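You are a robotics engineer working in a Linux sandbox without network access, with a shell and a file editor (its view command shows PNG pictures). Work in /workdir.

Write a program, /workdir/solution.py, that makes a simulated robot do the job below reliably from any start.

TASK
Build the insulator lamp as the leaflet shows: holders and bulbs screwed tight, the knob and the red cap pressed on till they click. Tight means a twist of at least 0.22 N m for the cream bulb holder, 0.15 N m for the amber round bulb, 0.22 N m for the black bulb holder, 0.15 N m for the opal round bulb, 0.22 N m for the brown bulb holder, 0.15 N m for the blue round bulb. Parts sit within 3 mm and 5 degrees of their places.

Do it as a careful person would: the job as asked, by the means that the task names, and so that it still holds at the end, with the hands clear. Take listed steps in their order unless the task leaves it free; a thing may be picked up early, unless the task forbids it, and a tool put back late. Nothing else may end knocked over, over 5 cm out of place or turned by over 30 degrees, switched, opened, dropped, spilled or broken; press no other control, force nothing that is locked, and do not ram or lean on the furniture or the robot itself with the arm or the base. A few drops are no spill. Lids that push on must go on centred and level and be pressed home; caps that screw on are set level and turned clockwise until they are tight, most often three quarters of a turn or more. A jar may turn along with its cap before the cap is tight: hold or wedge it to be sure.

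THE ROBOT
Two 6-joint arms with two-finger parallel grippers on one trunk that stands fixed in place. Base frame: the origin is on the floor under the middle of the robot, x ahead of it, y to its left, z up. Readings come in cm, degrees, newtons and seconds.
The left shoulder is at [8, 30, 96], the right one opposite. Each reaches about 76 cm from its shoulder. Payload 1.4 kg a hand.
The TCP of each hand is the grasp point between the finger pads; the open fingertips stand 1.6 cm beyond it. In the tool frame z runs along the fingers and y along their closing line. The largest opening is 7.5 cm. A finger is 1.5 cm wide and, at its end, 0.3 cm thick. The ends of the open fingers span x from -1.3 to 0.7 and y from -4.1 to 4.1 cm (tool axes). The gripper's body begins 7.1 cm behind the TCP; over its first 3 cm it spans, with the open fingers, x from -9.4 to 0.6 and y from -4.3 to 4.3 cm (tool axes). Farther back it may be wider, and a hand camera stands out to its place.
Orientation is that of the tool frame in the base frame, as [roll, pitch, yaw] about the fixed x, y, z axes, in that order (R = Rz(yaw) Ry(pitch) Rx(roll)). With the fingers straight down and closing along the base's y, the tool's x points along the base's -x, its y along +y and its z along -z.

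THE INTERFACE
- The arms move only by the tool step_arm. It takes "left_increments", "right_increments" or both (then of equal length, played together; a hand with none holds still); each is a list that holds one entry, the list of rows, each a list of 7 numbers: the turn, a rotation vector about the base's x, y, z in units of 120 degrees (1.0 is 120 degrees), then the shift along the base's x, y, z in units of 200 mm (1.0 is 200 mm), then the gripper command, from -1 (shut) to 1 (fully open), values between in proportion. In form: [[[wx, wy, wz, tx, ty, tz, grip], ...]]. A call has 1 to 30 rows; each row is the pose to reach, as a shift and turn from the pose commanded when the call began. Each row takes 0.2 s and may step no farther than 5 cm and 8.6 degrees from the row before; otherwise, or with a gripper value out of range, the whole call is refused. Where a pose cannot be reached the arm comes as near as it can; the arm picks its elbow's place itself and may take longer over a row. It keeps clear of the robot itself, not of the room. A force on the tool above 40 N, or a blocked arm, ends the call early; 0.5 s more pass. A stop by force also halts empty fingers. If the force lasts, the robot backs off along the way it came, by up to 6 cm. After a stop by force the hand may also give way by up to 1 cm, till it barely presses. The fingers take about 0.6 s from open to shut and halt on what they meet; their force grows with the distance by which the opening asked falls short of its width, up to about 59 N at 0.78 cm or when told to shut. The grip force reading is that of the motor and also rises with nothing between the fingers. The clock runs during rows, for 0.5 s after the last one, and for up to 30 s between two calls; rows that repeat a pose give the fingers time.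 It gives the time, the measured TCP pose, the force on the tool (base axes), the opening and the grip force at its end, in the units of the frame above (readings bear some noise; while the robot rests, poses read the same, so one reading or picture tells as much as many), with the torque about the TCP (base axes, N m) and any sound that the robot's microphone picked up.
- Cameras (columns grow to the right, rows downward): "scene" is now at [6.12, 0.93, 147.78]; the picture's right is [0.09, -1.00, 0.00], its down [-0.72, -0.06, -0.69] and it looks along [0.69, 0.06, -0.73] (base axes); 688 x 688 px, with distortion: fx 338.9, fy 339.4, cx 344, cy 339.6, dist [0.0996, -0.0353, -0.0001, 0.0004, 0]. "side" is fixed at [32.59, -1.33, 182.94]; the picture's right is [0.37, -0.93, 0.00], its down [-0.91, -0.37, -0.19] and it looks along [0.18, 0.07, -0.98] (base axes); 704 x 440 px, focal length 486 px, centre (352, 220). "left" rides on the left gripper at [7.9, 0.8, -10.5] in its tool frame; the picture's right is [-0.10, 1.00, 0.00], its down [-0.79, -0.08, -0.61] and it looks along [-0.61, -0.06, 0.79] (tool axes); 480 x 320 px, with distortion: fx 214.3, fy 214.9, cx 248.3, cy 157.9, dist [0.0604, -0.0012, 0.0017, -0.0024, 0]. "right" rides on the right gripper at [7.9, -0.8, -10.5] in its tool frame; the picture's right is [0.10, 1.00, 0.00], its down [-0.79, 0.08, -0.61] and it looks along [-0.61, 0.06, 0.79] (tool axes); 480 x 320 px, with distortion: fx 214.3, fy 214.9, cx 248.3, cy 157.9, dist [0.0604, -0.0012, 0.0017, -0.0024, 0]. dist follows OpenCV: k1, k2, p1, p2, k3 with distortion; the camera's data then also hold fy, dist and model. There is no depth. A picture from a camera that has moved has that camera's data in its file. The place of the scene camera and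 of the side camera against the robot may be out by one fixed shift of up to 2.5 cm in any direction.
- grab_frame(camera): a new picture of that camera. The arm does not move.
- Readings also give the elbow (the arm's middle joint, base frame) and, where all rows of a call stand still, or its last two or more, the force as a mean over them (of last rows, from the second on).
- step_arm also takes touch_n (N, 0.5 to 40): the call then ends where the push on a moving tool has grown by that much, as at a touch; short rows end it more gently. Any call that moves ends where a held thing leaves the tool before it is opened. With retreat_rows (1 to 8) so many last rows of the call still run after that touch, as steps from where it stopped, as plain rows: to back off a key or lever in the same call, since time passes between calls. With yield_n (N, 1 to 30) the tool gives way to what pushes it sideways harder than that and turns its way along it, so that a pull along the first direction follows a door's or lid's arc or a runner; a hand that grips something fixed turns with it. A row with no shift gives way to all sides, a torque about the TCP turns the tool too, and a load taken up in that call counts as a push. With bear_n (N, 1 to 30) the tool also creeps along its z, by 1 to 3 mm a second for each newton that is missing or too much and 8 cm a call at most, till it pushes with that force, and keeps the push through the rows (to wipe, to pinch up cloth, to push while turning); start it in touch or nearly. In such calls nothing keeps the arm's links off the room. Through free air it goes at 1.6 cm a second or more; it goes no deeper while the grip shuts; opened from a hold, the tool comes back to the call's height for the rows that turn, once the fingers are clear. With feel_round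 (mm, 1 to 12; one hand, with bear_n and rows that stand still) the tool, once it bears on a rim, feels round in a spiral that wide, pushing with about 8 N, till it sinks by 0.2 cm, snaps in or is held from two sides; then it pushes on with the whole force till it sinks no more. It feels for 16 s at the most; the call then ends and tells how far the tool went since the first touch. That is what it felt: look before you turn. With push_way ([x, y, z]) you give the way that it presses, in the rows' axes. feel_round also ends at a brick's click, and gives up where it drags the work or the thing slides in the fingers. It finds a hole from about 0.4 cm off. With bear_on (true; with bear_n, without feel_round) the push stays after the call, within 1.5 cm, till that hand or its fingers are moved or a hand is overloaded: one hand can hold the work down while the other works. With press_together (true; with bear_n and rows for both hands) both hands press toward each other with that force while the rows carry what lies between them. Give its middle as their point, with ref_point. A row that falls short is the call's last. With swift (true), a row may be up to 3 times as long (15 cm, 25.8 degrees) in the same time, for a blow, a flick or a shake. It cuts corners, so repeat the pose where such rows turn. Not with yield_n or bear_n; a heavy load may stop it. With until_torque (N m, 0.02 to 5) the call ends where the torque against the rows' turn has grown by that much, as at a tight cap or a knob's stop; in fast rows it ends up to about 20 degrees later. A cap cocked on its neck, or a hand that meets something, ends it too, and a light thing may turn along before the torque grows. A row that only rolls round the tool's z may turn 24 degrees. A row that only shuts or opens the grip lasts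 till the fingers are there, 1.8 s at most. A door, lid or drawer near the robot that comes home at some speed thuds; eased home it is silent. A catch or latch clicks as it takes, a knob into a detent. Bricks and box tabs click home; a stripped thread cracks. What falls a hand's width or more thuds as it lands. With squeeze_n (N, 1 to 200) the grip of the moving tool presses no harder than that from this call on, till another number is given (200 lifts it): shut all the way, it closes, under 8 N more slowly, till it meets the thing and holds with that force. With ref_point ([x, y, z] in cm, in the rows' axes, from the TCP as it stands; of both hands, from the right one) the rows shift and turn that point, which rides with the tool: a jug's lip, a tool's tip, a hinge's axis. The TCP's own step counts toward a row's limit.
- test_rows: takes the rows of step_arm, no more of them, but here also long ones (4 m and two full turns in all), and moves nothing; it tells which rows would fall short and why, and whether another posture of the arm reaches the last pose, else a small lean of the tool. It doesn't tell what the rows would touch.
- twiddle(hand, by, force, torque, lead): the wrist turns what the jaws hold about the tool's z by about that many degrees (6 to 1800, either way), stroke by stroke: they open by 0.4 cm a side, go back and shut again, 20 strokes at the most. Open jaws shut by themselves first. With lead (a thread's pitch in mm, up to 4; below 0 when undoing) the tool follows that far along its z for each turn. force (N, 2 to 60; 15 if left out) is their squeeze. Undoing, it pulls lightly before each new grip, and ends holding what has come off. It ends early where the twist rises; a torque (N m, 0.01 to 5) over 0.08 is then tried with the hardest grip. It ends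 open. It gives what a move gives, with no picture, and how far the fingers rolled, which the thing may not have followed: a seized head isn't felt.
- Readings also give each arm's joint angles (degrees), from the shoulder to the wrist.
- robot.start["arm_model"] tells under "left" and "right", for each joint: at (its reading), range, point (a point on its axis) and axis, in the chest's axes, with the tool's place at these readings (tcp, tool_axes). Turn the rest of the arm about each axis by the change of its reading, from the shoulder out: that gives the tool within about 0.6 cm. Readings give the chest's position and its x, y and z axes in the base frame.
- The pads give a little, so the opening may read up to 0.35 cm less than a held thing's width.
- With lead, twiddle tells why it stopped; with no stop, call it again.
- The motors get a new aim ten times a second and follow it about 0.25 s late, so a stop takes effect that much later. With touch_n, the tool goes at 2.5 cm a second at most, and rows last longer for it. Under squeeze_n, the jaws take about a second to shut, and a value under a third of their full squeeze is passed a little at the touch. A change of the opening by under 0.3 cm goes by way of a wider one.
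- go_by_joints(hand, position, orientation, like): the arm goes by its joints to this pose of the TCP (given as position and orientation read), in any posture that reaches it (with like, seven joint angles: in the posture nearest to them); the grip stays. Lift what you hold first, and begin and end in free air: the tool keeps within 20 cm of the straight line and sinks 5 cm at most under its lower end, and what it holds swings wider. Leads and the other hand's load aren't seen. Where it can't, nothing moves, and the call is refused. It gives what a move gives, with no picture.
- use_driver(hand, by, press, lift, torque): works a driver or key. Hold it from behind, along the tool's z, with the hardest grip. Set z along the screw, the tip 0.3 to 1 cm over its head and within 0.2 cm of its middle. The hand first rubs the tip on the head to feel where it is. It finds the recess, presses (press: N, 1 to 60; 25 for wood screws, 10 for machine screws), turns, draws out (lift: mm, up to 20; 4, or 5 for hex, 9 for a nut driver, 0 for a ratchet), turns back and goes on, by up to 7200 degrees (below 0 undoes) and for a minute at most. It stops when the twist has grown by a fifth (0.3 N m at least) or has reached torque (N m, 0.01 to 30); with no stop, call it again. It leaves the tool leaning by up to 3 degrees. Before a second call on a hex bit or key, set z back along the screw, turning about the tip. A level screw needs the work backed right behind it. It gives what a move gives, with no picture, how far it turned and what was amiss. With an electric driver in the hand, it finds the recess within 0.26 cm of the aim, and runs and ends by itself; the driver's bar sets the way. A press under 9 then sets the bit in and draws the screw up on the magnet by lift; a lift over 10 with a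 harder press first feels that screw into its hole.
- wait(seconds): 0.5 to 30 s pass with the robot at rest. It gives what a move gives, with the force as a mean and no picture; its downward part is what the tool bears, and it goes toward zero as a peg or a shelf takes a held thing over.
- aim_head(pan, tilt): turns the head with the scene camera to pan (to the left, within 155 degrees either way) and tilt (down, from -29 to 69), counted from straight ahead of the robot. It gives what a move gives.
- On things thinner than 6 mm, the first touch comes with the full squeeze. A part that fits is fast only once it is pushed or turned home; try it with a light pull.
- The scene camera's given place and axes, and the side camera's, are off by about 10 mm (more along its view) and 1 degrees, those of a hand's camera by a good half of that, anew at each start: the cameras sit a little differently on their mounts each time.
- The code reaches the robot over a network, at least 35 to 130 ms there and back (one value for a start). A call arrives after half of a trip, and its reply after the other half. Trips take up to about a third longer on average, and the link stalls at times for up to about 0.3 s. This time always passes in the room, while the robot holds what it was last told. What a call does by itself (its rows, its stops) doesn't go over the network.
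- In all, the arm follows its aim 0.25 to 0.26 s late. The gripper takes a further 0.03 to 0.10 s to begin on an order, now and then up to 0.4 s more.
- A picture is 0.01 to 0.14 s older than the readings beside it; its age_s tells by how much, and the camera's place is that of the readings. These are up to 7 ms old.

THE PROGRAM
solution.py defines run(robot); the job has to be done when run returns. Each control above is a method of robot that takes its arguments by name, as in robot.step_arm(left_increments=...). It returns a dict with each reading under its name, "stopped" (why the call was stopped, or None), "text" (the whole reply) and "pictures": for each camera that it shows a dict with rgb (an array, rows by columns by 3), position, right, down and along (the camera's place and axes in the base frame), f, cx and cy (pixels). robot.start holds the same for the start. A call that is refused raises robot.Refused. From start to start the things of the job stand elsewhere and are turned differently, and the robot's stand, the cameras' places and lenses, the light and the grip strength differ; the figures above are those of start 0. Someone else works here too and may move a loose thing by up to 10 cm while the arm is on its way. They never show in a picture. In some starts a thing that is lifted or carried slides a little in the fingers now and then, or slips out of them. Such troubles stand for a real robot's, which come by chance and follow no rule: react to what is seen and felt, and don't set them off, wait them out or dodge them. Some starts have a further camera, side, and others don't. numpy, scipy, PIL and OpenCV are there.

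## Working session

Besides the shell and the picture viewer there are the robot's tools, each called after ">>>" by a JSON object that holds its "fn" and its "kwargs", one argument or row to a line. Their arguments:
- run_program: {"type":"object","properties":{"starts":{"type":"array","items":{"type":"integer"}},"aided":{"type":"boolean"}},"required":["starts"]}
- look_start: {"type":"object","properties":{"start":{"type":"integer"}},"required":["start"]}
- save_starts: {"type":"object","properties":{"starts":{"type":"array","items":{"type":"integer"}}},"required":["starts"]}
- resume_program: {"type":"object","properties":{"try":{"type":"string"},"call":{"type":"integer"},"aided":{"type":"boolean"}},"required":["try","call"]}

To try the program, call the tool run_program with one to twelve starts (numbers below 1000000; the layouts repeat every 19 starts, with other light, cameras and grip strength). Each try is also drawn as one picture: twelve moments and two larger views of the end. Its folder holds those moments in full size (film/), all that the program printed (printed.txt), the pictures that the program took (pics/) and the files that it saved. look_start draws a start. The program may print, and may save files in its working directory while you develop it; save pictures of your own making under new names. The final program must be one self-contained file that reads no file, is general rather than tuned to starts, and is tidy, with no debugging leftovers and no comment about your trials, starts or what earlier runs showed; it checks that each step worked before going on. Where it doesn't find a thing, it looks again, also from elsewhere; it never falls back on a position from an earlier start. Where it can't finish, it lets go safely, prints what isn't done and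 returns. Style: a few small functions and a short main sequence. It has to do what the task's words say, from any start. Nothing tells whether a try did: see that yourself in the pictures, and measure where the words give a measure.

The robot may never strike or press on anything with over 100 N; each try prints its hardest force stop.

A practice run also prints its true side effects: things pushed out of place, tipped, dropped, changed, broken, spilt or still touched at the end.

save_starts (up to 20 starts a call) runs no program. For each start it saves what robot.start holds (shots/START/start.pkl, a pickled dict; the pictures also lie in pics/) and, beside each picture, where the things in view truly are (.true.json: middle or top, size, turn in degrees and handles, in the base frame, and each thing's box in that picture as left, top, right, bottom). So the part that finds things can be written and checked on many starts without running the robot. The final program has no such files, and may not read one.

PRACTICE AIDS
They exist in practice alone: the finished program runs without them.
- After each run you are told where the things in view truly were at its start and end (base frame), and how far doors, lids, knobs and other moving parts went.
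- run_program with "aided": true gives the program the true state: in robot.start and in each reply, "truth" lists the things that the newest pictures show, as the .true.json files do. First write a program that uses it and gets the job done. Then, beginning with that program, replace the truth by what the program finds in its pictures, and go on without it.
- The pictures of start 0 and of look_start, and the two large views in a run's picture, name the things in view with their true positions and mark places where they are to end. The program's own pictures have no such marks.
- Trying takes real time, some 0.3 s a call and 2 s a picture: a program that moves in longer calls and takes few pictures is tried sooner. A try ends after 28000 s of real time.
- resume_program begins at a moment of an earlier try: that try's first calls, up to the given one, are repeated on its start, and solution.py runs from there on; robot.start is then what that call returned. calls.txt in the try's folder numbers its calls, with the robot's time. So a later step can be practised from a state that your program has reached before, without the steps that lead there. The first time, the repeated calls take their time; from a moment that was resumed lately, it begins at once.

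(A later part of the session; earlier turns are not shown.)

```bash
cd /workdir && cat dev/cl.py; python dev/cl.py runs/018_start133 15 15 | cut -c1-220 | head -90
```

```text
"compact log: cl.py run_dir [from_step to_step]"
import sys,re
L=open(sys.argv[1]+'/dbg.txt').read().split('\n'); a,b=(int(sys.argv[2]),int(sys.argv[3])) if len(sys.argv)>3 else (0,99)
k=-1; out=''; held=None; sink=None; st=[]
def sq(s): return re.sub(r'\s+',' ',s).replace('[ ','[').replace(' ]',']')
for l in L:
    if l.startswith('======'): k=int(l.split()[1])
    if not a<=k<=b: continue
    if not l.startswith('  stroke') and not l.startswith('  at') and st: out+='\n   strokes '+' '.join(st); st=[]
    if l.startswith('CHECK'): m=l.split(); out+=f'\n== {m[1]} #{m[3]} t{float(m[5]):.0f}'
    elif l.startswith(('PICK','TIGHTEN','SET')): out+='\n '+sq(l)
    elif l.startswith('FIT'): out+='\n  FIT '+sq(l.split(')')[1])
    elif l.startswith('  held'): held=l
    elif l.startswith('  lined'):
        m=re.search(r'#(\d+) q (\S+).*?(err(\[.*?\]) tilt (\d+).*base err(\[.*?\]))?[^\[\]]*$',held)
        import numpy as np
        m2=re.search(r'err\[(.*?)\] tilt (\d+).*base err\[(.*?)\]',held)
        out+=f' #{m[1]} q{m[2][:4]}'
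        if m2: out+=' rel%s t%s'%(np.round(np.array(m2[1].split(),float)[:2]-np.array(m2[3].split(),float),2),m2[2])
    elif l.startswith('    sink'): sink=l
    elif l.startswith('  stroke'): m=l.split(); st.append(m[1][1:]+('!' if m[6]=='True' else ''))
    elif l.startswith(('TROUBLE','FAILED','END','   #','  SLID','  tight','  doubt','  find','  pull','Traceback')) or 'Error' in l: out+=' | '+sq(l)[:110]
    if sink and not l.startswith('    sink'): out+=' '+sq(sink.split(']')[0])+']'; sink=None
print(out)

== 15 #976 t1518
 PICK opal bulb right [51.98 -4.13 75.12] cost 1.17 tilt 2 yaw -75
  FIT  cost 0.44 tilt 80 yaw 54 #990 q0.65 rel[ 0.03 -0.12] t1  sink [-0.11 -0.17 0.93] |  pull -0.025946671801108323 #997 t1557 F[-2.3 -3.4 -0.4] T[0.1 -0.03 0.02] w4.38 g46.6
 TIGHTEN opal bulb left cost 3.80 100 tilt 80 yaw 34 | TROUBLE the opal bulb is not where it was  |  find rack 0.56 0.68 [62.45 -18.93] [62.73 -19.16 74.]
 TIGHTEN opal bulb left cost 3.80 100 tilt 80 yaw 35 | TROUBLE the opal bulb is not where it was 
 TIGHTEN opal bulb left cost 3.80 100 tilt 80 yaw 34 | TROUBLE the opal bulb is not where it was 
 TIGHTEN opal bulb left cost 3.80 100 tilt 80 yaw 34 | TROUBLE the opal bulb is not where it was 
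 TIGHTEN opal bulb left cost 3.80 100 tilt 80 yaw 34 | TROUBLE the opal bulb is not where it was 
 TIGHTEN opal bulb left cost 3.80 100 tilt 80 yaw 34 | TROUBLE the opal bulb is not where it was 
 TIGHTEN opal bulb left cost 3.80 100 tilt 80 yaw 34 | TROUBLE the opal bulb is not where it was 
 TIGHTEN opal bulb left cost 3.80 100 tilt 80 yaw 34 | TROUBLE the opal bulb is not where it was  | FAILED 15
== end #1054 t1689 | END 1698.6 real 3936
```

```bash
cd /workdir && cat src/b_world.py src/c_find.py src/g_cell.py
```

```text
# ---------------------------------------------------------------- where everything is

def spread(*sigma):
    return np.diag(np.square(sigma, dtype=float))


def sliding(T, shift, turn):
    """The covariance of a thing at T that may have slid and turned on the table."""
    along = adjoint(inv(T) @ pose(T[:3, 3]))
    return along @ spread(shift, shift, 0, 0, 0, turn) @ along.T


class Belief:
    """A Kalman filter over the small errors of all frames: arms, cameras, the base and the parts."""

    def __init__(self):
        self.cov = np.zeros((0, 0))
        self.frames = []

    def add(self, frame, sigma):
        n = len(self.cov)
        self.cov = np.pad(self.cov, (0, len(sigma)))
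        self.frames.append(frame)
        slots = np.arange(n, n + len(sigma))
        self.loosen(slots, spread(*sigma))
        return slots

    def loosen(self, slots, noise):
        self.cov[np.ix_(slots, slots)] += noise

    def save(self):
        return self.cov.copy(), [copy.copy(frame) for frame in self.frames]

    def restore(self, saved):
        self.cov = saved[0].copy()
        for frame, old in zip(self.frames, saved[1]):
            vars(frame).update(vars(old))

    def tie(self, slots, rows, noise):
        """These errors become the given combinations of the present ones, plus noise."""
        self.cov[slots] = rows @ self.cov
        self.cov[:, slots] = self.cov @ rows.T
        self.loosen(slots, noise)

    def update(self, H, information, pull):
        gain = self.cov @ H.T @ inv(np.eye(len(H)) + information @ H @ self.cov @ H.T)
        step = gain @ pull
        self.cov -= gain @ information @ (H @ self.cov)
        self.cov = (self.cov + self.cov.T) / 2
        for frame in self.frames:
            frame.correct(step[frame.slots])


class Frame:
    """Something with an uncertain pose on its parent, or in the room if it has none."""

    def __init__(self, belief, origin, sigma=(0,) * 6, parent=None, solids=()):
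        self.belief, self.origin, self.parent, self.solids = belief, origin, parent, solids
        self.slots = belief.add(self, sigma)

    def pose(self):
        return self.parent.pose() @ self.origin if self.parent else self.origin

    def jacobian(self):
        J = self.parent.jacobian() if self.parent else np.zeros((6, len(self.belief.cov)))
        J[:, self.slots] += adjoint(self.pose())
        return J

    def against(self, other):
        """How the errors move this frame against another one, in its own axes."""
        return adjoint(inv(self.pose())) @ (self.jacobian() - (other.jacobian() if other else 0))

    def correct(self, step):
        self.origin = self.origin @ pose(step[:3], step[3:])

    def loosen(self, noise):
        self.belief.loosen(self.slots, noise)

    def attach(self, parent, origin, noise, keep=(0,) * 6):
        """Moves to a new parent; of its errors, those marked in keep go along."""
        rows = adjoint(inv(origin) @ (inv(parent.pose()) if parent else np.eye(4)) @ self.pose()) @ self.against(parent)
        self.belief.tie(self.slots, rows * np.array(keep)[:, None], noise)
        self.parent, self.origin = parent, origin


class Thing(Frame):
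    """The base, the rack or a part. Until it is seen it is kept out of the way, on the floor."""

    def __init__(self, belief, name, solids):
        super().__init__(belief, pose(), solids=solids)
        self.name, self.kind, self.shape = name, kind_of(name), solids[0]
        self.seen, self.sure, self.lost, self.last_seen, self.step = False, False, False, None, None

    def foot(self):
        return self.pose()[:3, 3]

    def stands(self):
        return self.pose()[2, 2] > 0.9

    def lose(self):
        if self.sure:
            self.last_seen = self.pose()
        self.seen, self.sure, self.lost, self.step = False, False, True, None
        if self.parent:
            self.attach(None, pose(), spread(*[0] * 6))


class Camera(Frame):
    table_colour = np.float32([172, 142, 110])


class Wrist:
    """The true tool frame of an arm: its read joints plus their offsets, sag and play, and a shift."""
    PLAY = np.array([0.08, 0.08, 0.08, 0.15, 0.15, 0.15])

    def __init__(self, belief, side, read):
        self.belief, self.side = belief, side
        self.errors = np.r_[np.zeros(6), 0, 0.014, 0.017, 0.028, 0.028, 0.028, np.zeros(9)]
        sigma = np.r_[0.7, 0.7, 0.7, 3, 3, 3, 0, 0.006, 0.008, 0.015, 0.015, 0.015, self.PLAY, 0, 0, 0]
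        self.slots = belief.add(self, sigma)
        home = aim(shoulder(side) + [24, 0, 1], 0, 0)
        self.joints = joints_for(side, home)
        self.read(home)
        self.correct(np.r_[np.zeros(18), home[:3, 3] - self.pose()[:3, 3]])
        belief.tie(self.slots[18:], -(adjoint(pose(-home[:3, 3])) @ self.jacobian())[:3], spread(0.4, 0.4, 0.4))
        self.read(read)

    @staticmethod
    def levers(joints):
        """The lever of the hand's weight about each joint."""
        _, upper, elbow, wrist, side, _ = np.moveaxis(joints * DEG, -1, 0)
        pitch = upper + elbow + wrist
        hand = (WRIST + 8 * np.cos(side)) * np.sin(pitch) + np.cos(pitch)
        forearm = hand + FOREARM * np.sin(upper + elbow)
        return np.stack([0 * hand, forearm + UPPER_ARM * np.sin(upper), forearm, hand, -8 * np.sin(side) * -np.cos(pitch), 0 * hand], -1)

    def read(self, read):
        """Takes a new reading; the play of each joint that has moved is known less well."""
        joints = joints_for(self.side, read)
        travel = abs(joints - self.joints)
        self.joints, self.reading = joints, read
        kept = np.exp(-travel / 2)
        play = self.slots[12:18]
        self.belief.tie(play, np.eye(len(self.belief.cov))[play] * kept[:, None], np.diag(self.PLAY ** 2 * (1 - kept ** 2)))
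        self.belief.loosen(self.slots[:6], np.diag(0.004 ** 2 * travel))
        self.correct(np.r_[np.zeros(12), self.errors[12:18] * (kept - 1), np.zeros(3)])

    def correct(self, step):
        self.errors = self.errors + step
        self.frames = self.frames_for(self.joints)

    def frames_for(self, joints):
        true = joints + self.errors[:6] + self.errors[6:12] * self.levers(joints) + self.errors[12:18]
        return pose(self.errors[18:]) @ np.array(chain(self.side, true))

    def pose(self):
        return self.frames[-1]

    def jacobian(self):
        axes = np.array([F[:3, :3] @ axis for F, (_, axis) in zip(self.frames, LINKS)])
        turns = np.c_[np.cross(self.frames[:6, :3, 3], axes) * DEG, axes].T
        J = np.zeros((6, len(self.belief.cov)))
        J[:, self.slots] = np.c_[turns, turns * self.levers(self.joints), turns, np.eye(6, 3)]
        return J

    def joints_for(self, T):
        """What the joints read when the tool truly is at T."""
        joints = joints_for(self.side, pose(-self.errors[18:]) @ T) - self.errors[:6] - self.errors[12:18]
        return joints - self.errors[6:12] * self.levers(joints)


# ---------------------------------------------------------------- pictures

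Fit = namedtuple("Fit", "seen_from information pull quality share pixels")
MARGIN = 45


def camera_pose(picture):
    axes = np.transpose([picture["right"], picture["down"], picture["along"]])
    return pose(picture["position"], Rotation.from_matrix(axes).as_rotvec(degrees=True))


def padded(image):
    return cv2.copyMakeBorder(image, *[MARGIN] * 4, cv2.BORDER_CONSTANT)


def windows(image, pixels, reach):
    """The squares of a padded image round these pixels."""
    return [image[v - reach:v + reach + 1, u - reach:u + reach + 1] for u, v in np.rint(pixels).astype(int) + MARGIN]


class View:
    """A picture, the frame of the camera that took it and the things that may show in it."""

    def __init__(self, picture, camera, things, last_row=None):
        self.camera, self.things, self.fits = camera, things, {}
        self.focal = np.array([picture["f"], picture.get("fy", picture["f"])])
        self.middle = np.array([picture["cx"], picture["cy"]])
        self.dist = picture.get("dist", np.zeros(5))
        self.rgb = cv2.GaussianBlur(picture["rgb"].astype(np.float32), (0, 0), 0.6)
        self.size = np.array([self.rgb.shape[1], last_row or self.rgb.shape[0]])
        self.shade = cv2.GaussianBlur(self.rgb.mean(2), (0, 0), 2) + 30
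        grey = self.rgb.mean(2, keepdims=True)
        self.vivid = grey + 2.5 * (self.rgb - grey)
        gx, gy = (cv2.Sobel(self.vivid, -1, *d) / (8 * self.shade[..., None]) for d in ((1, 0), (0, 1)))
        xx, yy, xy = (cv2.GaussianBlur((a * b).sum(2), (0, 0), 0.8) for a, b in ((gx, gx), (gy, gy), (gx, gy)))
        self.slopes = padded(np.dstack([xx - yy, 2 * xy, xx + yy]) / (xx + yy + 0.05 ** 2)[..., None])

    def project(self, points):
        """The pixels of points given in the camera's frame."""
        xy = points[..., :2] / np.maximum(points[..., 2:], 0.5)
        r2 = np.minimum((xy * xy).sum(-1, keepdims=True), 2.5)
        k1, k2, p1, p2 = self.dist[:4]
        gain = 1 + k1 * r2 + k2 * r2 * r2 + 2 * (xy @ [p2, p1])[..., None]
        return (xy * gain + r2 * [p2, p1]) * self.focal + self.middle

    def within(self, points, border=4):
        pixels = self.project(points)
        return (points[..., 2] > 3) & (pixels > border).all(-1) & (pixels < self.size - border - 1).all(-1)

    def sample(self, image, points):
        """The values of an image at a grid of points of the room."""
        return cv2.remap(image, np.float32(self.project(apply(inv(self.camera.pose()), points))), None, cv2.INTER_LINEAR)

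    def points_at(self, pixels, height):
        """The points of the room at this height that show at these pixels."""
        rays = np.c_[(pixels - self.middle) / self.focal, np.ones(len(pixels))]
        for _ in range(4):
            rays[:, :2] += 0.85 * (pixels - self.project(rays)) / self.focal
        T = self.camera.pose()
        rays = rays @ T[:3, :3].T
        return T[:3, 3] + rays * (height - T[2, 3]) / np.minimum(rays[:, 2:], -1e-3)

    def covered(self, points):
        return np.any([self.hidden(points, thing, thing.pose(), 0.4) for thing in self.things] + [np.zeros(len(points))], axis=0)

    def balance(self, spots):
        """Gives each pixel its redness, blueness and brightness against the table, which is bare at these spots."""
        spots = spots[self.within(apply(inv(self.camera.pose()), spots))]
        spots = spots[::len(spots) // 150 + 1]
        spots = spots[~self.covered(spots)]
        if len(spots) > 12:
            self.camera.table_colour = np.median(self.sample(self.rgb, spots[None])[0], axis=0)
        red, green, blue = cv2.split(np.log((self.rgb + 12) / (self.camera.table_colour + 12)))
        self.tint = np.dstack([red - green, blue - green, (red + green + blue) / 3])

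    def hidden(self, points, thing, T, margin):
        """Which of these points of the room a thing hides that stands at T."""
        starts = apply(inv(T), points)
        rays = self.eye_for(T) - starts
        rays, lengths = unit(rays), norm(rays, axis=1)
        hidden = np.zeros(len(points), bool)
        for solid in thing.solids:
            along = ((solid.centre - starts) * rays).sum(1)
            near = (norm(starts + rays * along[:, None] - solid.centre, axis=1) < solid.extent) & ~hidden
            if near.any():
                steps = along[near, None] + np.arange(-solid.extent, solid.extent, 0.3)
                inside = solid.distance(starts[near, None] + rays[near, None] * steps[..., None]) < margin
                hidden[near] = (inside & (steps > 0.25) & (steps < lengths[near, None])).any(1)
        return hidden

    def eye_for(self, T):
        return apply(inv(T), self.camera.pose()[:3, 3])

    def edges(self, thing, T):
        """The edge pieces that a thing standing at T would show if nothing else were there, in its own frame."""
        middles, spans = (np.vstack(each) for each in zip(*[solid.edges(self.eye_for(T)) for solid in thing.solids]))
        shown = ~self.hidden(apply(T, middles), thing, T, -0.03)
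        return middles[shown], spans[shown]

    def unhidden(self, thing, points):
        """Which of these points on a thing lie in the picture with no other thing before them."""
        shown = self.within(apply(inv(self.camera.pose()), points))
        for other in self.things:
            if other is not thing and shown.any():
                shown[shown] = ~self.hidden(points[shown], other, other.pose(), 0.1)
        return shown

    def outline(self, thing, T):
        """Those of its edge pieces that do show, and their share."""
        middles, spans = self.edges(thing, T)
        shown = self.unhidden(thing, apply(T, middles))
        return middles[shown], spans[shown], shown.mean()

    def trace(self, seen_from, middles, spans):
        """Pixels, normals and lengths of edge pieces."""
        pixels = self.project(apply(seen_from, middles))
        tangents = self.project(apply(seen_from, middles + spans)) - pixels
        return pixels, unit(tangents)[:, ::-1] * [1, -1], norm(tangents, axis=1)

    def motion(self, seen_from, points):
        """How the pixels of a thing's points move with a small motion of the thing."""
        moves = [np.tile(axis, (len(points), 1)) for axis in (X, Y, Z)] + [np.cross(axis, points) * DEG for axis in (X, Y, Z)]
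        pixels = self.project(apply(seen_from, points))
        return np.moveaxis(self.project(apply(seen_from, points + np.array(moves) * 0.01)) - pixels, 0, -1) * 100

    def overlap(self, pixels, normals, lengths, reach):
        """How well an outline lies on the picture's edges, for every shift within reach."""
        a, b = normals.T
        wanted = np.float32(np.c_[a * a - b * b, 2 * a * b, np.full(len(a), 0.2)] * (lengths / lengths.sum())[:, None])
        return sum(window @ w for window, w in zip(windows(self.slopes, pixels, reach), wanted))

    def best_shift(self, pixels, normals, lengths, cov):
        """The shift in the picture, plausible under cov, that lays an outline best on the edges."""
        reach = int(min(3.5 * np.sqrt(np.linalg.eigvalsh(cov)[1]) + 1, MARGIN))
        shifts = np.dstack(np.meshgrid(*[np.arange(-reach, reach + 1)] * 2))
        score = self.overlap(pixels, normals, lengths, reach) - 0.015 * (shifts @ inv(cov) * shifts).sum(2)
        return shifts.reshape(-1, 2)[score.argmax()]

    def edge_offsets(self, pixels, normals, reach):
        """How far along its normal each piece's edge lies, and how clear that edge is."""
        steps = np.arange(-reach - 1.5, reach + 1.6, 0.5)
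        spots = (pixels[:, None, None] + normals[:, None, None] * steps[:, None, None]
                 + (normals[:, ::-1] * [1, -1])[:, None, None] * np.array([-1, 0, 1])[:, None]).astype(np.float32)
        strip = cv2.remap(self.vivid, spots.reshape(len(pixels), -1, 2), None, cv2.INTER_CUBIC, borderMode=cv2.BORDER_REPLICATE)
        strip = strip.reshape(len(pixels), -1, 3, 3).mean(2)
        u, v = np.clip(pixels, 0, self.size - 1).astype(int).T
        rise = norm(strip[:, 4:] - strip[:, :-4], axis=2) / self.shade[v, u, None]
< truncated lines 321-398 >
... of them varies.
COLOURS = {
    "table": (0, 0, -0.05, 0.02, 0.04, 0.17),
    "red cap": (0.68, 0.1, -0.45, 0.3, 0.12, 0.45),
    "black knob": (-0.11, 0.23, -0.65, 0.06, 0.08, 0.4),
    "brass cup": (-0.02, -0.2, 0.18, 0.12, 0.24, 0.45),
    "brown insulator": (0.06, 0.14, -0.38, 0.1, 0.08, 0.45),
    "white insulator": (-0.13, 0.2, 0.35, 0.06, 0.07, 0.35),
    "green insulator": (-0.36, 0.06, -0.25, 0.15, 0.1, 0.5),
    "copper sleeve": (0.3, -0.14, -0.42, 0.15, 0.15, 0.48),
    "steel collar": (-0.1, 0.17, 0.15, 0.07, 0.1, 0.45),
    "cream holder": (-0.08, 0.03, 0.1, 0.04, 0.06, 0.3),
    "black holder": (-0.03, 0.09, -1.05, 0.07, 0.1, 0.35),
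    "brown holder": (0.27, -0.12, -0.67, 0.09, 0.1, 0.3),
    "amber bulb": (0.26, -0.52, -0.26, 0.09, 0.2, 0.25),
    "opal bulb": (-0.13, 0.21, 0.33, 0.06, 0.07, 0.25),
    "blue bulb": (-0.48, 0.55, -0.18, 0.15, 0.13, 0.3),
}
# The share of its outline that a part of each kind shows as clear edges.
CRISPNESS = {"cap": 0.9, "knob": 0.95, "cup": 0.8, "collar": 0.82, "sleeve": 0.78, "bulb": 0.85, "insulator": 0.72, "holder": 0.67}
CLEAR = 0.78
CELLS = np.dstack([*np.mgrid[12:94, -66:67], np.full((82, 133), TABLE)])
Sighting = namedtuple("Sighting", "name worth pose pixel radius")


def likeness(name, tint):
    mean, sigma = np.reshape(np.float32(COLOURS[name]), (2, 3))
    return np.exp(-np.square((tint - mean) / sigma).sum(-1) / 6)


def merit(view, part, fit):
    """How well a fit shows a part, by its edges and its colour; about 1 where it shows clearly."""
    T = view.camera.pose() @ fit.seen_from
    skin = apply(T, part.shape.skin(view.eye_for(T)))
    skin, colour = skin[view.unhidden(part, skin)], 0.4
    if len(skin) > 3:
        tints = view.sample(view.tint, skin[None])[0]
        colour = likeness(part.name, np.median(tints, axis=0)) * (1 - likeness("table", tints).mean())
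    return fit.quality / CRISPNESS[part.kind] * np.sqrt(colour)


def shows(view, part):
    """Whether a picture shows a part; it takes more while a loose part has never been seen clearly."""
    fit = view.fits.get(part)
    return bool(fit) and fit.quality > 0.32 and merit(view, part, fit) > (0.22 if part.sure or part.parent else 0.45)


def lacks(view, part):
    """Whether a picture should show a part and does not."""
    return part in view.fits and view.fits[part].share > 0.6 and not shows(view, part)


class Bench:
    """The table in cells of 1 cm: where its top is, where that is bare, and how far off what stands at its back is."""

    def __init__(self, view):
        redness, blueness, brightness = cv2.split(view.sample(view.tint, CELLS))
        wooden = (abs(redness) < 0.1) & (abs(blueness) < 0.12)
        covered = view.covered(CELLS.reshape(-1, 3)).reshape(wooden.shape)
        foreign = cv2.blur(np.float32(~wooden & ~covered), (7, 7)) > 0.55
        begun = np.maximum.accumulate(cv2.erode(np.uint8(~foreign), np.ones((7, 1)), anchor=(0, 0)) > 0)
        beyond = cv2.morphologyEx(np.uint8(np.maximum.accumulate(foreign & begun)), cv2.MORPH_OPEN, np.ones((1, 11))) > 0
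        self.top = np.pad((begun & ~beyond)[3:-3, 3:-3], 3)
        self.bare = self.top & (wooden & (brightness > -0.7) | covered)
        self.to_back = self.distance_to(beyond) - self.distance_to(~beyond) - 1
        self.off_top = self.distance_to(self.top)

    @staticmethod
    def distance_to(mask):
        return cv2.distanceTransform(np.uint8(~mask), cv2.DIST_L2, 5)

    @staticmethod
    def at(grid, points):
        i, j = np.clip(np.rint(points - CELLS[0, 0])[..., :2], 0, np.array(grid.shape) - 1).astype(int).T
        return grid[i, j]


def placements(view, image, pattern, height):
    """Poses on the table, in two different places, at which a pattern of x and y best matches an image at this height."""
    grid = cv2.resize(CELLS, None, fx=2, fy=2) + Z * height
    plan, (x, y) = view.sample(image, grid), np.mgrid[-40:41, -40:41] / 2
    scores, points, poses = [], grid.reshape(-1, 3), []
    for yaw in np.arange(0, 180, 4) * DEG:
        values = pattern(np.cos(yaw) * x + np.sin(yaw) * y, np.cos(yaw) * y - np.sin(yaw) * x)
        kernel = np.nan_to_num(values - np.nanmean(values))
        scores.append(cv2.filter2D(plan, -1, np.float32(kernel / abs(kernel).sum()), borderType=cv2.BORDER_REPLICATE).ravel())
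    scores = np.array(scores)
    for _ in range(2):
        best = np.argsort(-scores.max(1))[:3]
        places = points[scores[best].argmax(1)]
        poses += [pose([*place[:2], TABLE], Z * (4 * k + turn)) for k, place in zip(best, places) for turn in (0, 180)]
        scores[:, norm(points - places[0], axis=1) < 8] = -1
    return poses


def best_fit(view, thing, poses, cov):
    """The quality and pose of the best fit of a thing near one of these poses."""
    fits = [view.fit(thing, T, cov) for T in poses]
    return max([(fit.quality, view.camera.pose() @ fit.seen_from) for fit in fits if fit] + [(0, None)], key=lambda each: each[0])


def find_base(view):
    def pattern(x, y):
        outside = np.maximum(abs(x) - 6.3, abs(y) - 15.5)
        return np.where(outside < 2, outside < 0, np.nan)

    return placements(view, np.clip(view.tint[..., 0], 0, 0.08), pattern, 3)


def find_rack(view):
    def pattern(x, y):
        to_hole = np.hypot(x, np.minimum(abs(y), abs(abs(y) - 7)))
        return np.where((abs(x) < 2.6) & (abs(y) < 10), to_hole < 1.3, np.nan)

    return placements(view, np.clip(-view.tint[..., 2], 0.2, 0.9), pattern, 3)


def scan(view, part, stance, allowed, most=6):
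    """Searches a picture, tile by tile, for the likeliest poses of a part that rests as stance gives."""
    centre, colour, reach = apply(stance, part.shape.centre), likeness(part.name, view.tint), 12
    tiles = np.mgrid[reach:view.size[0]:2 * reach, reach:view.size[1]:2 * reach].reshape(2, -1).T
    promising = cv2.dilate(cv2.blur(colour, (5, 5)), np.ones((3 * reach, 3 * reach)))[tiles[:, 1], tiles[:, 0]] > 0.35
    colour, back, found = padded(colour), inv(view.camera.pose()), []
    for tile, point in zip(tiles[promising], view.points_at(tiles[promising], TABLE + centre[2])):
        if not allowed(point, 6):
            continue
        T = pose(point - centre) @ stance
        middles, spans = view.edges(part, T)
        shown = np.nonzero(view.within(apply(back @ T, middles), -20))[0]
        if len(shown) > 0.5 * len(middles):
            shown = shown[::len(shown) // 60 + 1]
            pixels, normals, lengths = view.trace(back @ T, middles[shown], spans[shown])
            skin = np.clip(view.project(apply(back @ T, part.shape.skin(view.eye_for(T)))), -20, view.size + 20)
            score = view.overlap(pixels, normals, lengths, reach) + 0.7 * np.mean(windows(colour, skin, reach), axis=0)
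            shift = np.array(np.unravel_index(score.argmax(), score.shape))[::-1] - reach
            point = view.points_at((tile + shift)[None], TABLE + centre[2])[0]
            if allowed(point, 0):
                found.append((score.max(), *point))
    points = []
    for _, *point in sorted(found, reverse=True):
        if len(points) < most and all(norm(other - point) > 1 for other in points):
            points.append(np.array(point))
    return [pose(point - centre) @ stance for point in points]


def stances(part):
    """The ways in which a part may rest; one that was lost may have tumbled."""
    upside_down = [resting(part.kind, 180)] * (part.kind in ("cap", "knob", "cup", "holder"))
    return [pose()] + (lying(part.kind, 30) + upside_down) * part.lost


def sightings(view, part, allowed, hints):
    """Where a picture may show a part: anywhere that is allowed, or at one of the hinted poses."""
    for T in [T for stance in stances(part) for T in scan(view, part, stance, allowed)] + hints:
        fit = view.fit(part, T, sliding(T, 0.35, 12))
        if fit and fit.share > 0.5:
            worth = merit(view, part, fit) * min(1, 0.5 + 0.6 * fit.share) * (1 if T[2, 2] > 0.9 else 0.85)
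            yield Sighting(part.name, worth, view.camera.pose() @ fit.seen_from, fit.pixels.mean(0), np.ptp(fit.pixels, axis=0).min() / 2)


def assign(view, parts, found):
    """Shares out the sightings among missing and doubtful parts, so that no blob of the picture counts twice."""
    def gain(part, sighting):
        strayed = np.tanh(norm((sighting.pose - part.last_seen)[:2, 3]) / 40) if part.last_seen is not None else 0
        return max(sighting.worth - (CLEAR if part.seen else 0.33 + 0.2 * strayed), 0) * part.shape.extent

    blobs = []
    for sighting in sorted(found, key=lambda each: -each.worth * each.radius):
        near = [blob for blob in blobs if norm(blob[0].pixel - sighting.pixel) < max(blob[0].radius, sighting.radius)]
        near[0].append(sighting) if near else blobs.append([sighting])
    best = [[max([each for each in blob if each.name == part.name], key=lambda each: each.worth, default=None)
             for blob in blobs] for part in parts]
    gains = np.array([[gain(part, each) if each else 0 for each in row] for part, row in zip(parts, best)])
    for i, j in zip(*linear_sum_assignment(gains, maximize=True)):
        if gains[i, j]:
            view.enter(parts[i], best[i][j].pose)
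            parts[i].sure = best[i][j].worth > CLEAR


# ---------------------------------------------------------------- the bench

class Cell:
    """The robot and all that is known about its bench."""

    def __init__(self, robot):
        self.robot, self.reply, self.belief = robot, robot.start, Belief()
        self.base, self.rack = Thing(self.belief, "base", BASE), Thing(self.belief, "rack", RACK)
        self.parts = [Thing(self.belief, step.name, [SHAPES[kind_of(step.name)]]) for step in STEPS]
        self.arms = [Arm(self, side) for side in SIDE]
        self.head = self.bench = self.busy = None
        self.clicked, self.phantoms, self.shifts, self.site = False, [], 0, pose()

    def things(self):
        return [thing for thing in [self.base, self.rack] + self.parts if thing.seen]

    def call(self, control, **arguments):
        try:
            self.reply = getattr(self.robot, control)(**arguments)
        except self.robot.Refused as refusal:
            raise Trouble(refusal) from None
        for arm in self.arms:
            arm.refresh()
        sounds = re.findall("snap|click|pop", str(self.reply.get("heard")))
        if sounds:
            self.clicked = sounds[-1] != "pop"
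        return self.reply["stopped"]

    def free(self, point, margin):
        """Whether nothing that is known stands within this margin of a point on the table."""
        point = point * [1, 1, 0] + Z * (TABLE + 1)
        return all(thing.shape.distance(apply(inv(thing.pose()), point)) > margin for thing in self.things())

    def drop(self, part):
        """Gives up a loose part that is not where it was thought to be; that place is less credible from now on."""
        log('  drop', part.name, part.foot()) #D
        self.phantoms.append((part.name, part.pose()))
        part.lose()

    def doubt(self, view):
        """Gives up the loose parts that a picture should show and does not, and notes those that show clearly."""
        for part, fit in view.fits.items():
            if part in self.parts and not part.parent and fit.share > 0.75:
                part.sure = part.sure or merit(view, part, fit) > CLEAR
                if lacks(view, part):
                    log('  doubt', part.name, part.foot(), '%.2f %.2f' % (fit.quality, merit(view, part, fit))) #D
                    part.lose()
                    view.things.remove(part)

    def search(self, view):
        """Looks in a picture for the parts that are missing or have not yet been seen clearly."""
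        def allowed(point, slack):
            return self.bench.at(self.bench.off_top, point) <= 1 + slack and (slack or self.free(point, 0.7))

        def credible(sighting):
            errors = sum(name == sighting.name and norm((T - sighting.pose)[:3, 2:]) < 1 for name, T in self.phantoms)
            return sighting.worth > 0.56 + 0.12 * errors

        missing = [part for part in self.parts if not (part.sure or part.parent)]
        kinds = {(part.name, part.lost): part for part in missing}
        found = [each for part in kinds.values()
                 for each in sightings(view, part, allowed, sockets(self) * (part.kind == "bulb")) if credible(each)]
        if found:
            assign(view, missing, found)
        for part in missing: log(('  found' if part.sure else '  unsure') if part.seen else '  missing', part.name, part.foot(), part.pose()[:3, 2], part.seen and tr(self, part)) #D

    def glance(self):
        """Takes stock with the head camera."""
        if self.busy:
            park(self.busy)
        picture = self.robot.grab_frame(camera="scene")["pictures"]["scene"]
        self.head = self.head or Camera(self.belief, camera_pose(picture), [1.6, 1.6, 1.8, 0.8, 0.8, 0.8])
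        view = View(picture, self.head, self.things())
        view.balance(CELLS[self.bench.bare] if self.bench else CELLS[26:50, 36:96].reshape(-1, 3))
        view.track_all([thing for thing in self.things() if not thing.parent])
        for thing, find in ((self.base, find_base), (self.rack, find_rack)):
            tracked = view.fits[thing].quality if thing in view.fits else 0
            if tracked < 0.65:
                poses = [T for T in find(view) if not thing.seen or T[:2, 0] @ thing.pose()[:2, 0] > 0]
                quality, T = best_fit(view, thing, poses, spread(0.7, 0.7, 0, 0, 0, 3))
                log('  find', thing.name, '%.2f %.2f' % (tracked, quality), T is not None and T[:2, 3], thing.foot()) #D
                if quality > max(0.42, tracked + 0.06):
                    view.enter(thing, T)
        self.bench = self.bench or Bench(view)
        self.doubt(view)
        self.search(view)
        self.bench = Bench(view)
        return view


# Where a hand looks from: its heading from the shoulder, distance, height, turn and tilt.
LOOKOUTS = [(-25, 30, 22, 0, 0), (5, 32, 20, -35, 10), (-50, 36, 20, 35, 15), (-25, 40, 21, 0, 35), (0, 26, 19, 10, -12), (-60, 32, 19, -10, -5)]


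def look_round(arm):
    """Looks over the bench from several sides, which also calibrates the arm."""
    for heading, distance, height, turn, tilt in LOOKOUTS:
        heading, turn = SIDE[arm.side] * np.array([heading, turn])
        point = apply(pose([*shoulder(arm.side)[:2], TABLE + height], Z * heading), X * distance)
        travel(arm, aim(point, heading + turn, tilt))
        view = arm.look()
        arm.cell.doubt(view)
        arm.cell.search(view)
        log('lookout', len(view.fits), '%.2f' % np.mean([f.quality for f in view.fits.values()] + [.7])) #D


def survey(cell):
    cell.call("aim_head", pan=0, tilt=56)
    for arm in cell.arms:
        arm.run([arm.wrist.joints_for(home(arm.side))])
    cell.glance()
    for arm in cell.arms[::-1]:
        look_round(arm)
```

```bash
cd /workdir && awk '/====== 15/,0' runs/018_start133/dbg.txt | cut -c1-260 | head -60; cat dev/sh.py
```

```text
====== 15 Step(name='opal bulb', peg='long rod', seat=12.0) real 3676
CHECKPOINT 15 call 976 clock 1518.1
  endangered blue bulb [ 75.39 -10.27  74.  ] 11.23303350095917
  aside? blue bulb 11.233037714935964 9.23303350095917
  shift? [1.04 3.86 0.  ] 11.929506716000171
PICK opal bulb right [51.98 -4.13 75.12] cost 1.17 tilt 2 yaw -75
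  look #979 q 0.77 m 0.87 s 1.00 [52.05 -4.2  75.12] err[ 0.14 -0.02  0.01] tilt 78 z 72.5 base err[0.18 0.08] bc60 cs91 wi88 bb81 n7
  at [ 0.05  0.   -0.02] 0.72 e58 #983 t1535 F[ 1.1 -0.2 -0.5] T[ 0.02  0.02 -0.01] w5.7 g0.0
  held #986 q 0.80/0.80 moved [-0.03 -0.02  0.1 ] [-0.33 -0.04] axis [ 12.53 -54.56] err[ 0.18 -0.07 -0.02] tilt 78 z 77.5 base err[0.21 0.04] bc74 cs88 bb72 n5
FIT Step(name='opal bulb', peg='long rod', seat=12.0) cost 0.44 tilt 80 yaw 54
  held #988 q 0.66/0.66 moved [-0.03 -0.02  0.01] [-0.08  0.18] axis [0.26 0.12] err[0.24 0.   0.15] tilt 1 z 96.0 base err[0.16 0.05] ab87 n1
  held #990 q 0.65/0.65 moved [-0.02 -0.01 -0.01] [-0.02 -0.02] axis [0.42 0.17] err[ 0.22 -0.01  0.12] tilt 1 z 93.9 base err[0.19 0.11] bh70 ab81 n2
  lined up [-0.04 -0.05  0.11] #991 t1548 F[-0.3  0.  -0.1] T[-0.02  0.    0.02] w4.38 g46.7
   probe -0.15 0
    sink [-0.11 -0.17  0.93] out -0.04 r 0.2 [-1.3 -1.3 -1.1] [0.73 0.65]
  held #993 q 0.69/0.69 moved [-0.03 -0.01 -0.01] [-0.05  0.14] axis [0.71 0.82] err[ 0.21 -0.02  0.09] tilt 0 z 91.1 base err[0.13 0.08] bh77 ab84 ch65 bh80 n4
  started [-0.18  0.03  0.84] #995 t1555 F[-6.2 -3.7  0.4] T[0.   0.02 0.03] w4.38 g46.2
  pull -0.025946671801108323 #997 t1557 F[-2.3 -3.4 -0.4] T[ 0.1  -0.03  0.02] w4.38 g46.6
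  look #1001 q 0.67 m 0.77 s 0.59 [ 1.43 -0.04 17.12] err[ 0.11 -0.02  0.02] tilt 0 z 91.1 base err[0.09 0.05] ob67 ab94 n2
TIGHTEN opal bulb left cost 3.80 100 tilt 80 yaw 34
  look #1005 q 0.61 m 0.11 s 0.54 [ 1.43 -0.04 17.12] err[ 0.05 -0.11  0.01] tilt 0 z 91.1 base err[ 0.03 -0.04] ob61 n1
TROUBLE the opal bulb is not where it was 
  find rack 0.56 0.68 [ 62.45 -18.93] [ 62.73 -19.16  74.  ]
TIGHTEN opal bulb left cost 3.80 100 tilt 80 yaw 35
  look #1012 q 0.63 m 0.12 s 0.49 [ 1.42 -0.04 17.12] err[ 0.03 -0.08  0.01] tilt 0 z 91.1 base err[ 0.01 -0.01] ob63 n1
TROUBLE the opal bulb is not where it was 
TIGHTEN opal bulb left cost 3.80 100 tilt 80 yaw 34
  look #1019 q 0.63 m 0.12 s 0.50 [ 1.42 -0.04 17.12] err[ 0.02 -0.05  0.01] tilt 0 z 91.1 base err[0.01 0.02] ob63 n1
TROUBLE the opal bulb is not where it was 
TIGHTEN opal bulb left cost 3.80 100 tilt 80 yaw 34
  look #1026 q 0.64 m 0.11 s 0.52 [ 1.42 -0.05 17.12] err[ 0.05 -0.05  0.01] tilt 0 z 91.1 base err[0.04 0.03] ob64 n1
TROUBLE the opal bulb is not where it was 
TIGHTEN opal bulb left cost 3.80 100 tilt 80 yaw 34
  look #1033 q 0.69 m 0.12 s 0.49 [ 1.42 -0.05 17.12] err[ 0.   -0.05  0.01] tilt 0 z 91.1 base err[-0.    0.03] ob69 n1
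TROUBLE the opal bulb is not where it was 
TIGHTEN opal bulb left cost 3.80 100 tilt 80 yaw 34
  look #1040 q 0.67 m 0.12 s 0.48 [ 1.42 -0.05 17.12] err[ 0.04 -0.02  0.01] tilt 0 z 91.1 base err[0.03 0.06] ob67 n1
TROUBLE the opal bulb is not where it was 
TIGHTEN opal bulb left cost 3.80 100 tilt 80 yaw 34
  look #1047 q 0.61 m 0.11 s 0.52 [ 1.41 -0.05 17.12] err[0.1  0.02 0.01] tilt 0 z 91.1 base err[0.1  0.11] ob61 n1
TROUBLE the opal bulb is not where it was 
TIGHTEN opal bulb left cost 3.80 100 tilt 80 yaw 34
  look #1054 q 0.66 m 0.11 s 0.50 [ 1.41 -0.04 17.12] err[0.1  0.   0.01] tilt 0 z 91.1 base err[0.1  0.09] ob66 n1
TROUBLE the opal bulb is not where it was 
FAILED 15
CHECKPOINT end call 1054 clock 1689.2
END 1698.6 real 3936
"sheet of overlays: sh.py start:call ... -> /tmp/s.png"
import sys,cv2,numpy as np,glob
ims=[]
for a in sys.argv[1:]:
    st,c=a.split(':'); f=sorted(glob.glob(f'/workdir/runs/*_start{st}/'+(f'v{c}.jpg' if c.isdigit() else c)))[-1]; im=cv2.imread(f); im=cv2.resize(im,(720,480) if im.shape[0]!=im.shape[1] else (480,480),interpolation=cv2.INTER_AREA)
    im=cv2.copyMakeBorder(im,0,0,0,720-im.shape[1],cv2.BORDER_CONSTANT); cv2.putText(im,a,(5,20),0,.7,(0,255,255),2); ims.append(im)
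if len(ims)%2 and len(ims)>1: ims.append(ims[0]*0)
cv2.imwrite('/tmp/s.png',np.vstack([np.hstack(ims[i:i+2]) for i in range(0,len(ims),2)]))
```

```bash
cd /workdir && python dev/sh.py 133:1005 133:1001 133:1033 133:end.jpg; cat dev/rp.py; sed -n 318,393p src/b_world.py
```

```text
"replay a run offline: load(run, sol) -> namespace G and a robot that gives the logged replies"
import sys,os,pickle,json,glob,re,numpy as np,cv2
class Stop(BaseException): pass
def picture(path):
    p=json.load(open(path[:-4]+'.json')); p['rgb']=cv2.imread(path)[:,:,::-1].copy(); return p
def trace(run):
    out=[]
    with open(run+'/trace.pkl','rb') as f:
        while True:
            try: out.append(pickle.load(f))
            except EOFError: return out
class Replay:
    class Refused(Exception): pass
    def __init__(s,run,stop=10**9):
        s.run,s.stop,s.T,s.k=run,stop,trace(run),0
        s.start=pickle.load(open(run+'/start.pkl','rb')) if os.path.exists(run+'/start.pkl') else pickle.load(open('/workdir/runs/010_start%s/log.pkl'%run.split('start')[1],'rb'))[0]
        s.files=dict(zip([t[0] for t in s.T if t[1]=='grab_frame'],[f for f in sorted(glob.glob(run+'/pics/*.png'),key=lambda f:int(os.path.basename(f).split('_')[0])) if not os.path.basename(f).startswith('000')]))
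        s.first=s.T[0][0]
    def seek(s,n): s.k=n+1-s.first
    def __getattr__(s,name):
        def f(**kw):
            n,k,kw0,r,_=s.T[s.k]
            if n>s.stop: raise Stop
            if k!=name: raise Stop(f'diverged at {n}: {name} vs {k}')
            s.k+=1; r=dict(r,text='')
            if k=='grab_frame': r['pictures']={kw0['camera']:picture(s.files[n])}
            return r
        return f
def load(sol):
    os.makedirs('/tmp/fk',exist_ok=True); os.chdir('/tmp/fk')
    ns={'__name__':'sol'}; exec(compile(open(sol).read(),sol,'exec'),ns); ns['checkpoint']=lambda *a:0; ns['snap']=lambda *a:0
    return type('G',(),{'__getattr__':lambda s,k:ns[k],'ns':ns})()
def at_step(G,run,step,stop):
    R=Replay(run,stop); spy=G.Spy(R); cell=G.restore(spy,glob.glob(f'{run}/ck_{step}_*.pkl')[0]); R.seek(spy.n); return cell
        strip = strip.reshape(len(pixels), -1, 3, 3).mean(2)
        u, v = np.clip(pixels, 0, self.size - 1).astype(int).T
        rise = norm(strip[:, 4:] - strip[:, :-4], axis=2) / self.shade[v, u, None]
        before, here, after = rise[:, :-2], rise[:, 1:-1], rise[:, 2:]
        merit = ((here >= before) & (here > after)) * here / (here + 0.25) * np.exp(-1.4 * (steps[3:-3] / reach) ** 2)
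        at = np.arange(len(pixels)), merit.argmax(1)
        fine = 0.25 * (before[at] - after[at]) / np.minimum(before[at] - 2 * here[at] + after[at], -1e-6)
        return steps[3:-3][at[1]] + np.clip(fine, -0.5, 0.5), (merit[at] > 0) * np.clip((here[at] - 0.06) / 0.18, 0, 1)

    def fit(self, thing, T, cov):
        """Fits a thing, expected at T with this covariance, to the edges of the picture."""
        middles, spans, share = self.outline(thing, T)
        if len(middles) < (12 if share > 0.12 else 30):
            return None
        seen_from = inv(self.camera.pose()) @ T
        G = self.motion(seen_from, middles.mean(0)[None])[0]
        spread = G @ cov @ G.T + np.eye(2)
        move = cov @ G.T @ solve(spread, self.best_shift(*self.trace(seen_from, middles, spans), spread))
        for reach in (4, 3, 2, 2):
            moved = seen_from @ pose(move[:3], move[3:])
            pixels, normals, lengths = self.trace(moved, middles, spans)
            offsets, clear = self.edge_offsets(pixels, normals, reach)
            rows = np.einsum("ni,nij->nj", normals, self.motion(moved, middles))
            misses = offsets + rows @ move
            for _ in range(3):
                weights = clear * lengths / max(4, lengths.sum() / 40) / (0.3 + (4 / reach * (misses - rows @ move)) ** 2 / 4)
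                information, pull = (rows.T * weights) @ rows, (rows.T * weights) @ misses
                move = cov @ solve(np.eye(6) + information @ cov, pull)
        quality = np.average(clear * np.exp(-(misses - rows @ move) ** 2), weights=lengths)
        return Fit(seen_from @ pose(move[:3], move[3:]), information, pull, quality, share, pixels)

    def absorb(self, thing, fit):
        """Corrects the belief by a fit, which is trusted least for the distance of a small thing."""
        sight = self.eye_for(thing.pose())
        bias = spread(*[0.0018 * norm(sight)] * 3, 0.1, 0.1, 0.1)
        bias[:3, :3] += np.outer(sight, sight) * (0.02 / thing.solids[0].extent) ** 2
        damping = inv(np.eye(6) + fit.information @ bias)
        thing.belief.update(thing.against(self.camera), damping @ fit.information, damping @ fit.pull)

    def track(self, thing, least=0.45):
        """Fits a thing where it is expected, and corrects the belief by it if it is there."""
        H = thing.against(self.camera)
        fit = self.fit(thing, thing.pose(), H @ thing.belief.cov @ H.T)
        if fit and fit.quality > least:
            self.absorb(thing, fit)
        return fit

    def enter(self, thing, T):
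        """Takes a thing into the belief that this picture shows on the table at T."""
        thing.attach(None, T, sliding(T, 5, 10))
        thing.seen, thing.step = True, None
        if thing not in self.things:
            self.things.append(thing)
        fit = self.fit(thing, T, sliding(T, 0.2, 1))
        if fit:
            self.absorb(thing, fit)

    def track_all(self, things):
        """Tracks many things, keeps the corrections that most of them agree on, and tells how well they agree."""
        belief = self.camera.belief
        back = inv(self.camera.pose())
        things = sorted(things, key=lambda thing: norm(apply(back @ thing.pose(), thing.shape.centre) - 20 * Z))
        saved, best = belief.save(), (-1, None, {})
        for attempt in range(4):
            fits = {thing: self.track(thing) for thing in things}
            things = [thing for thing in things if fits[thing]]
            agreement = np.mean([fits[thing].quality for thing in things]) if things else 1
            if agreement > best[0] + 0.02:
                best = agreement, belief.save(), fits
            if agreement > 0.62 or attempt + 1 >= len(things):
                break
            belief.restore(saved)
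            things = things[1:] + things[:1]
        belief.restore(best[1] if best[0] > 0.4 else saved)
        self.fits = {thing: fit for thing, fit in best[2].items() if fit}
        return best[0]
```

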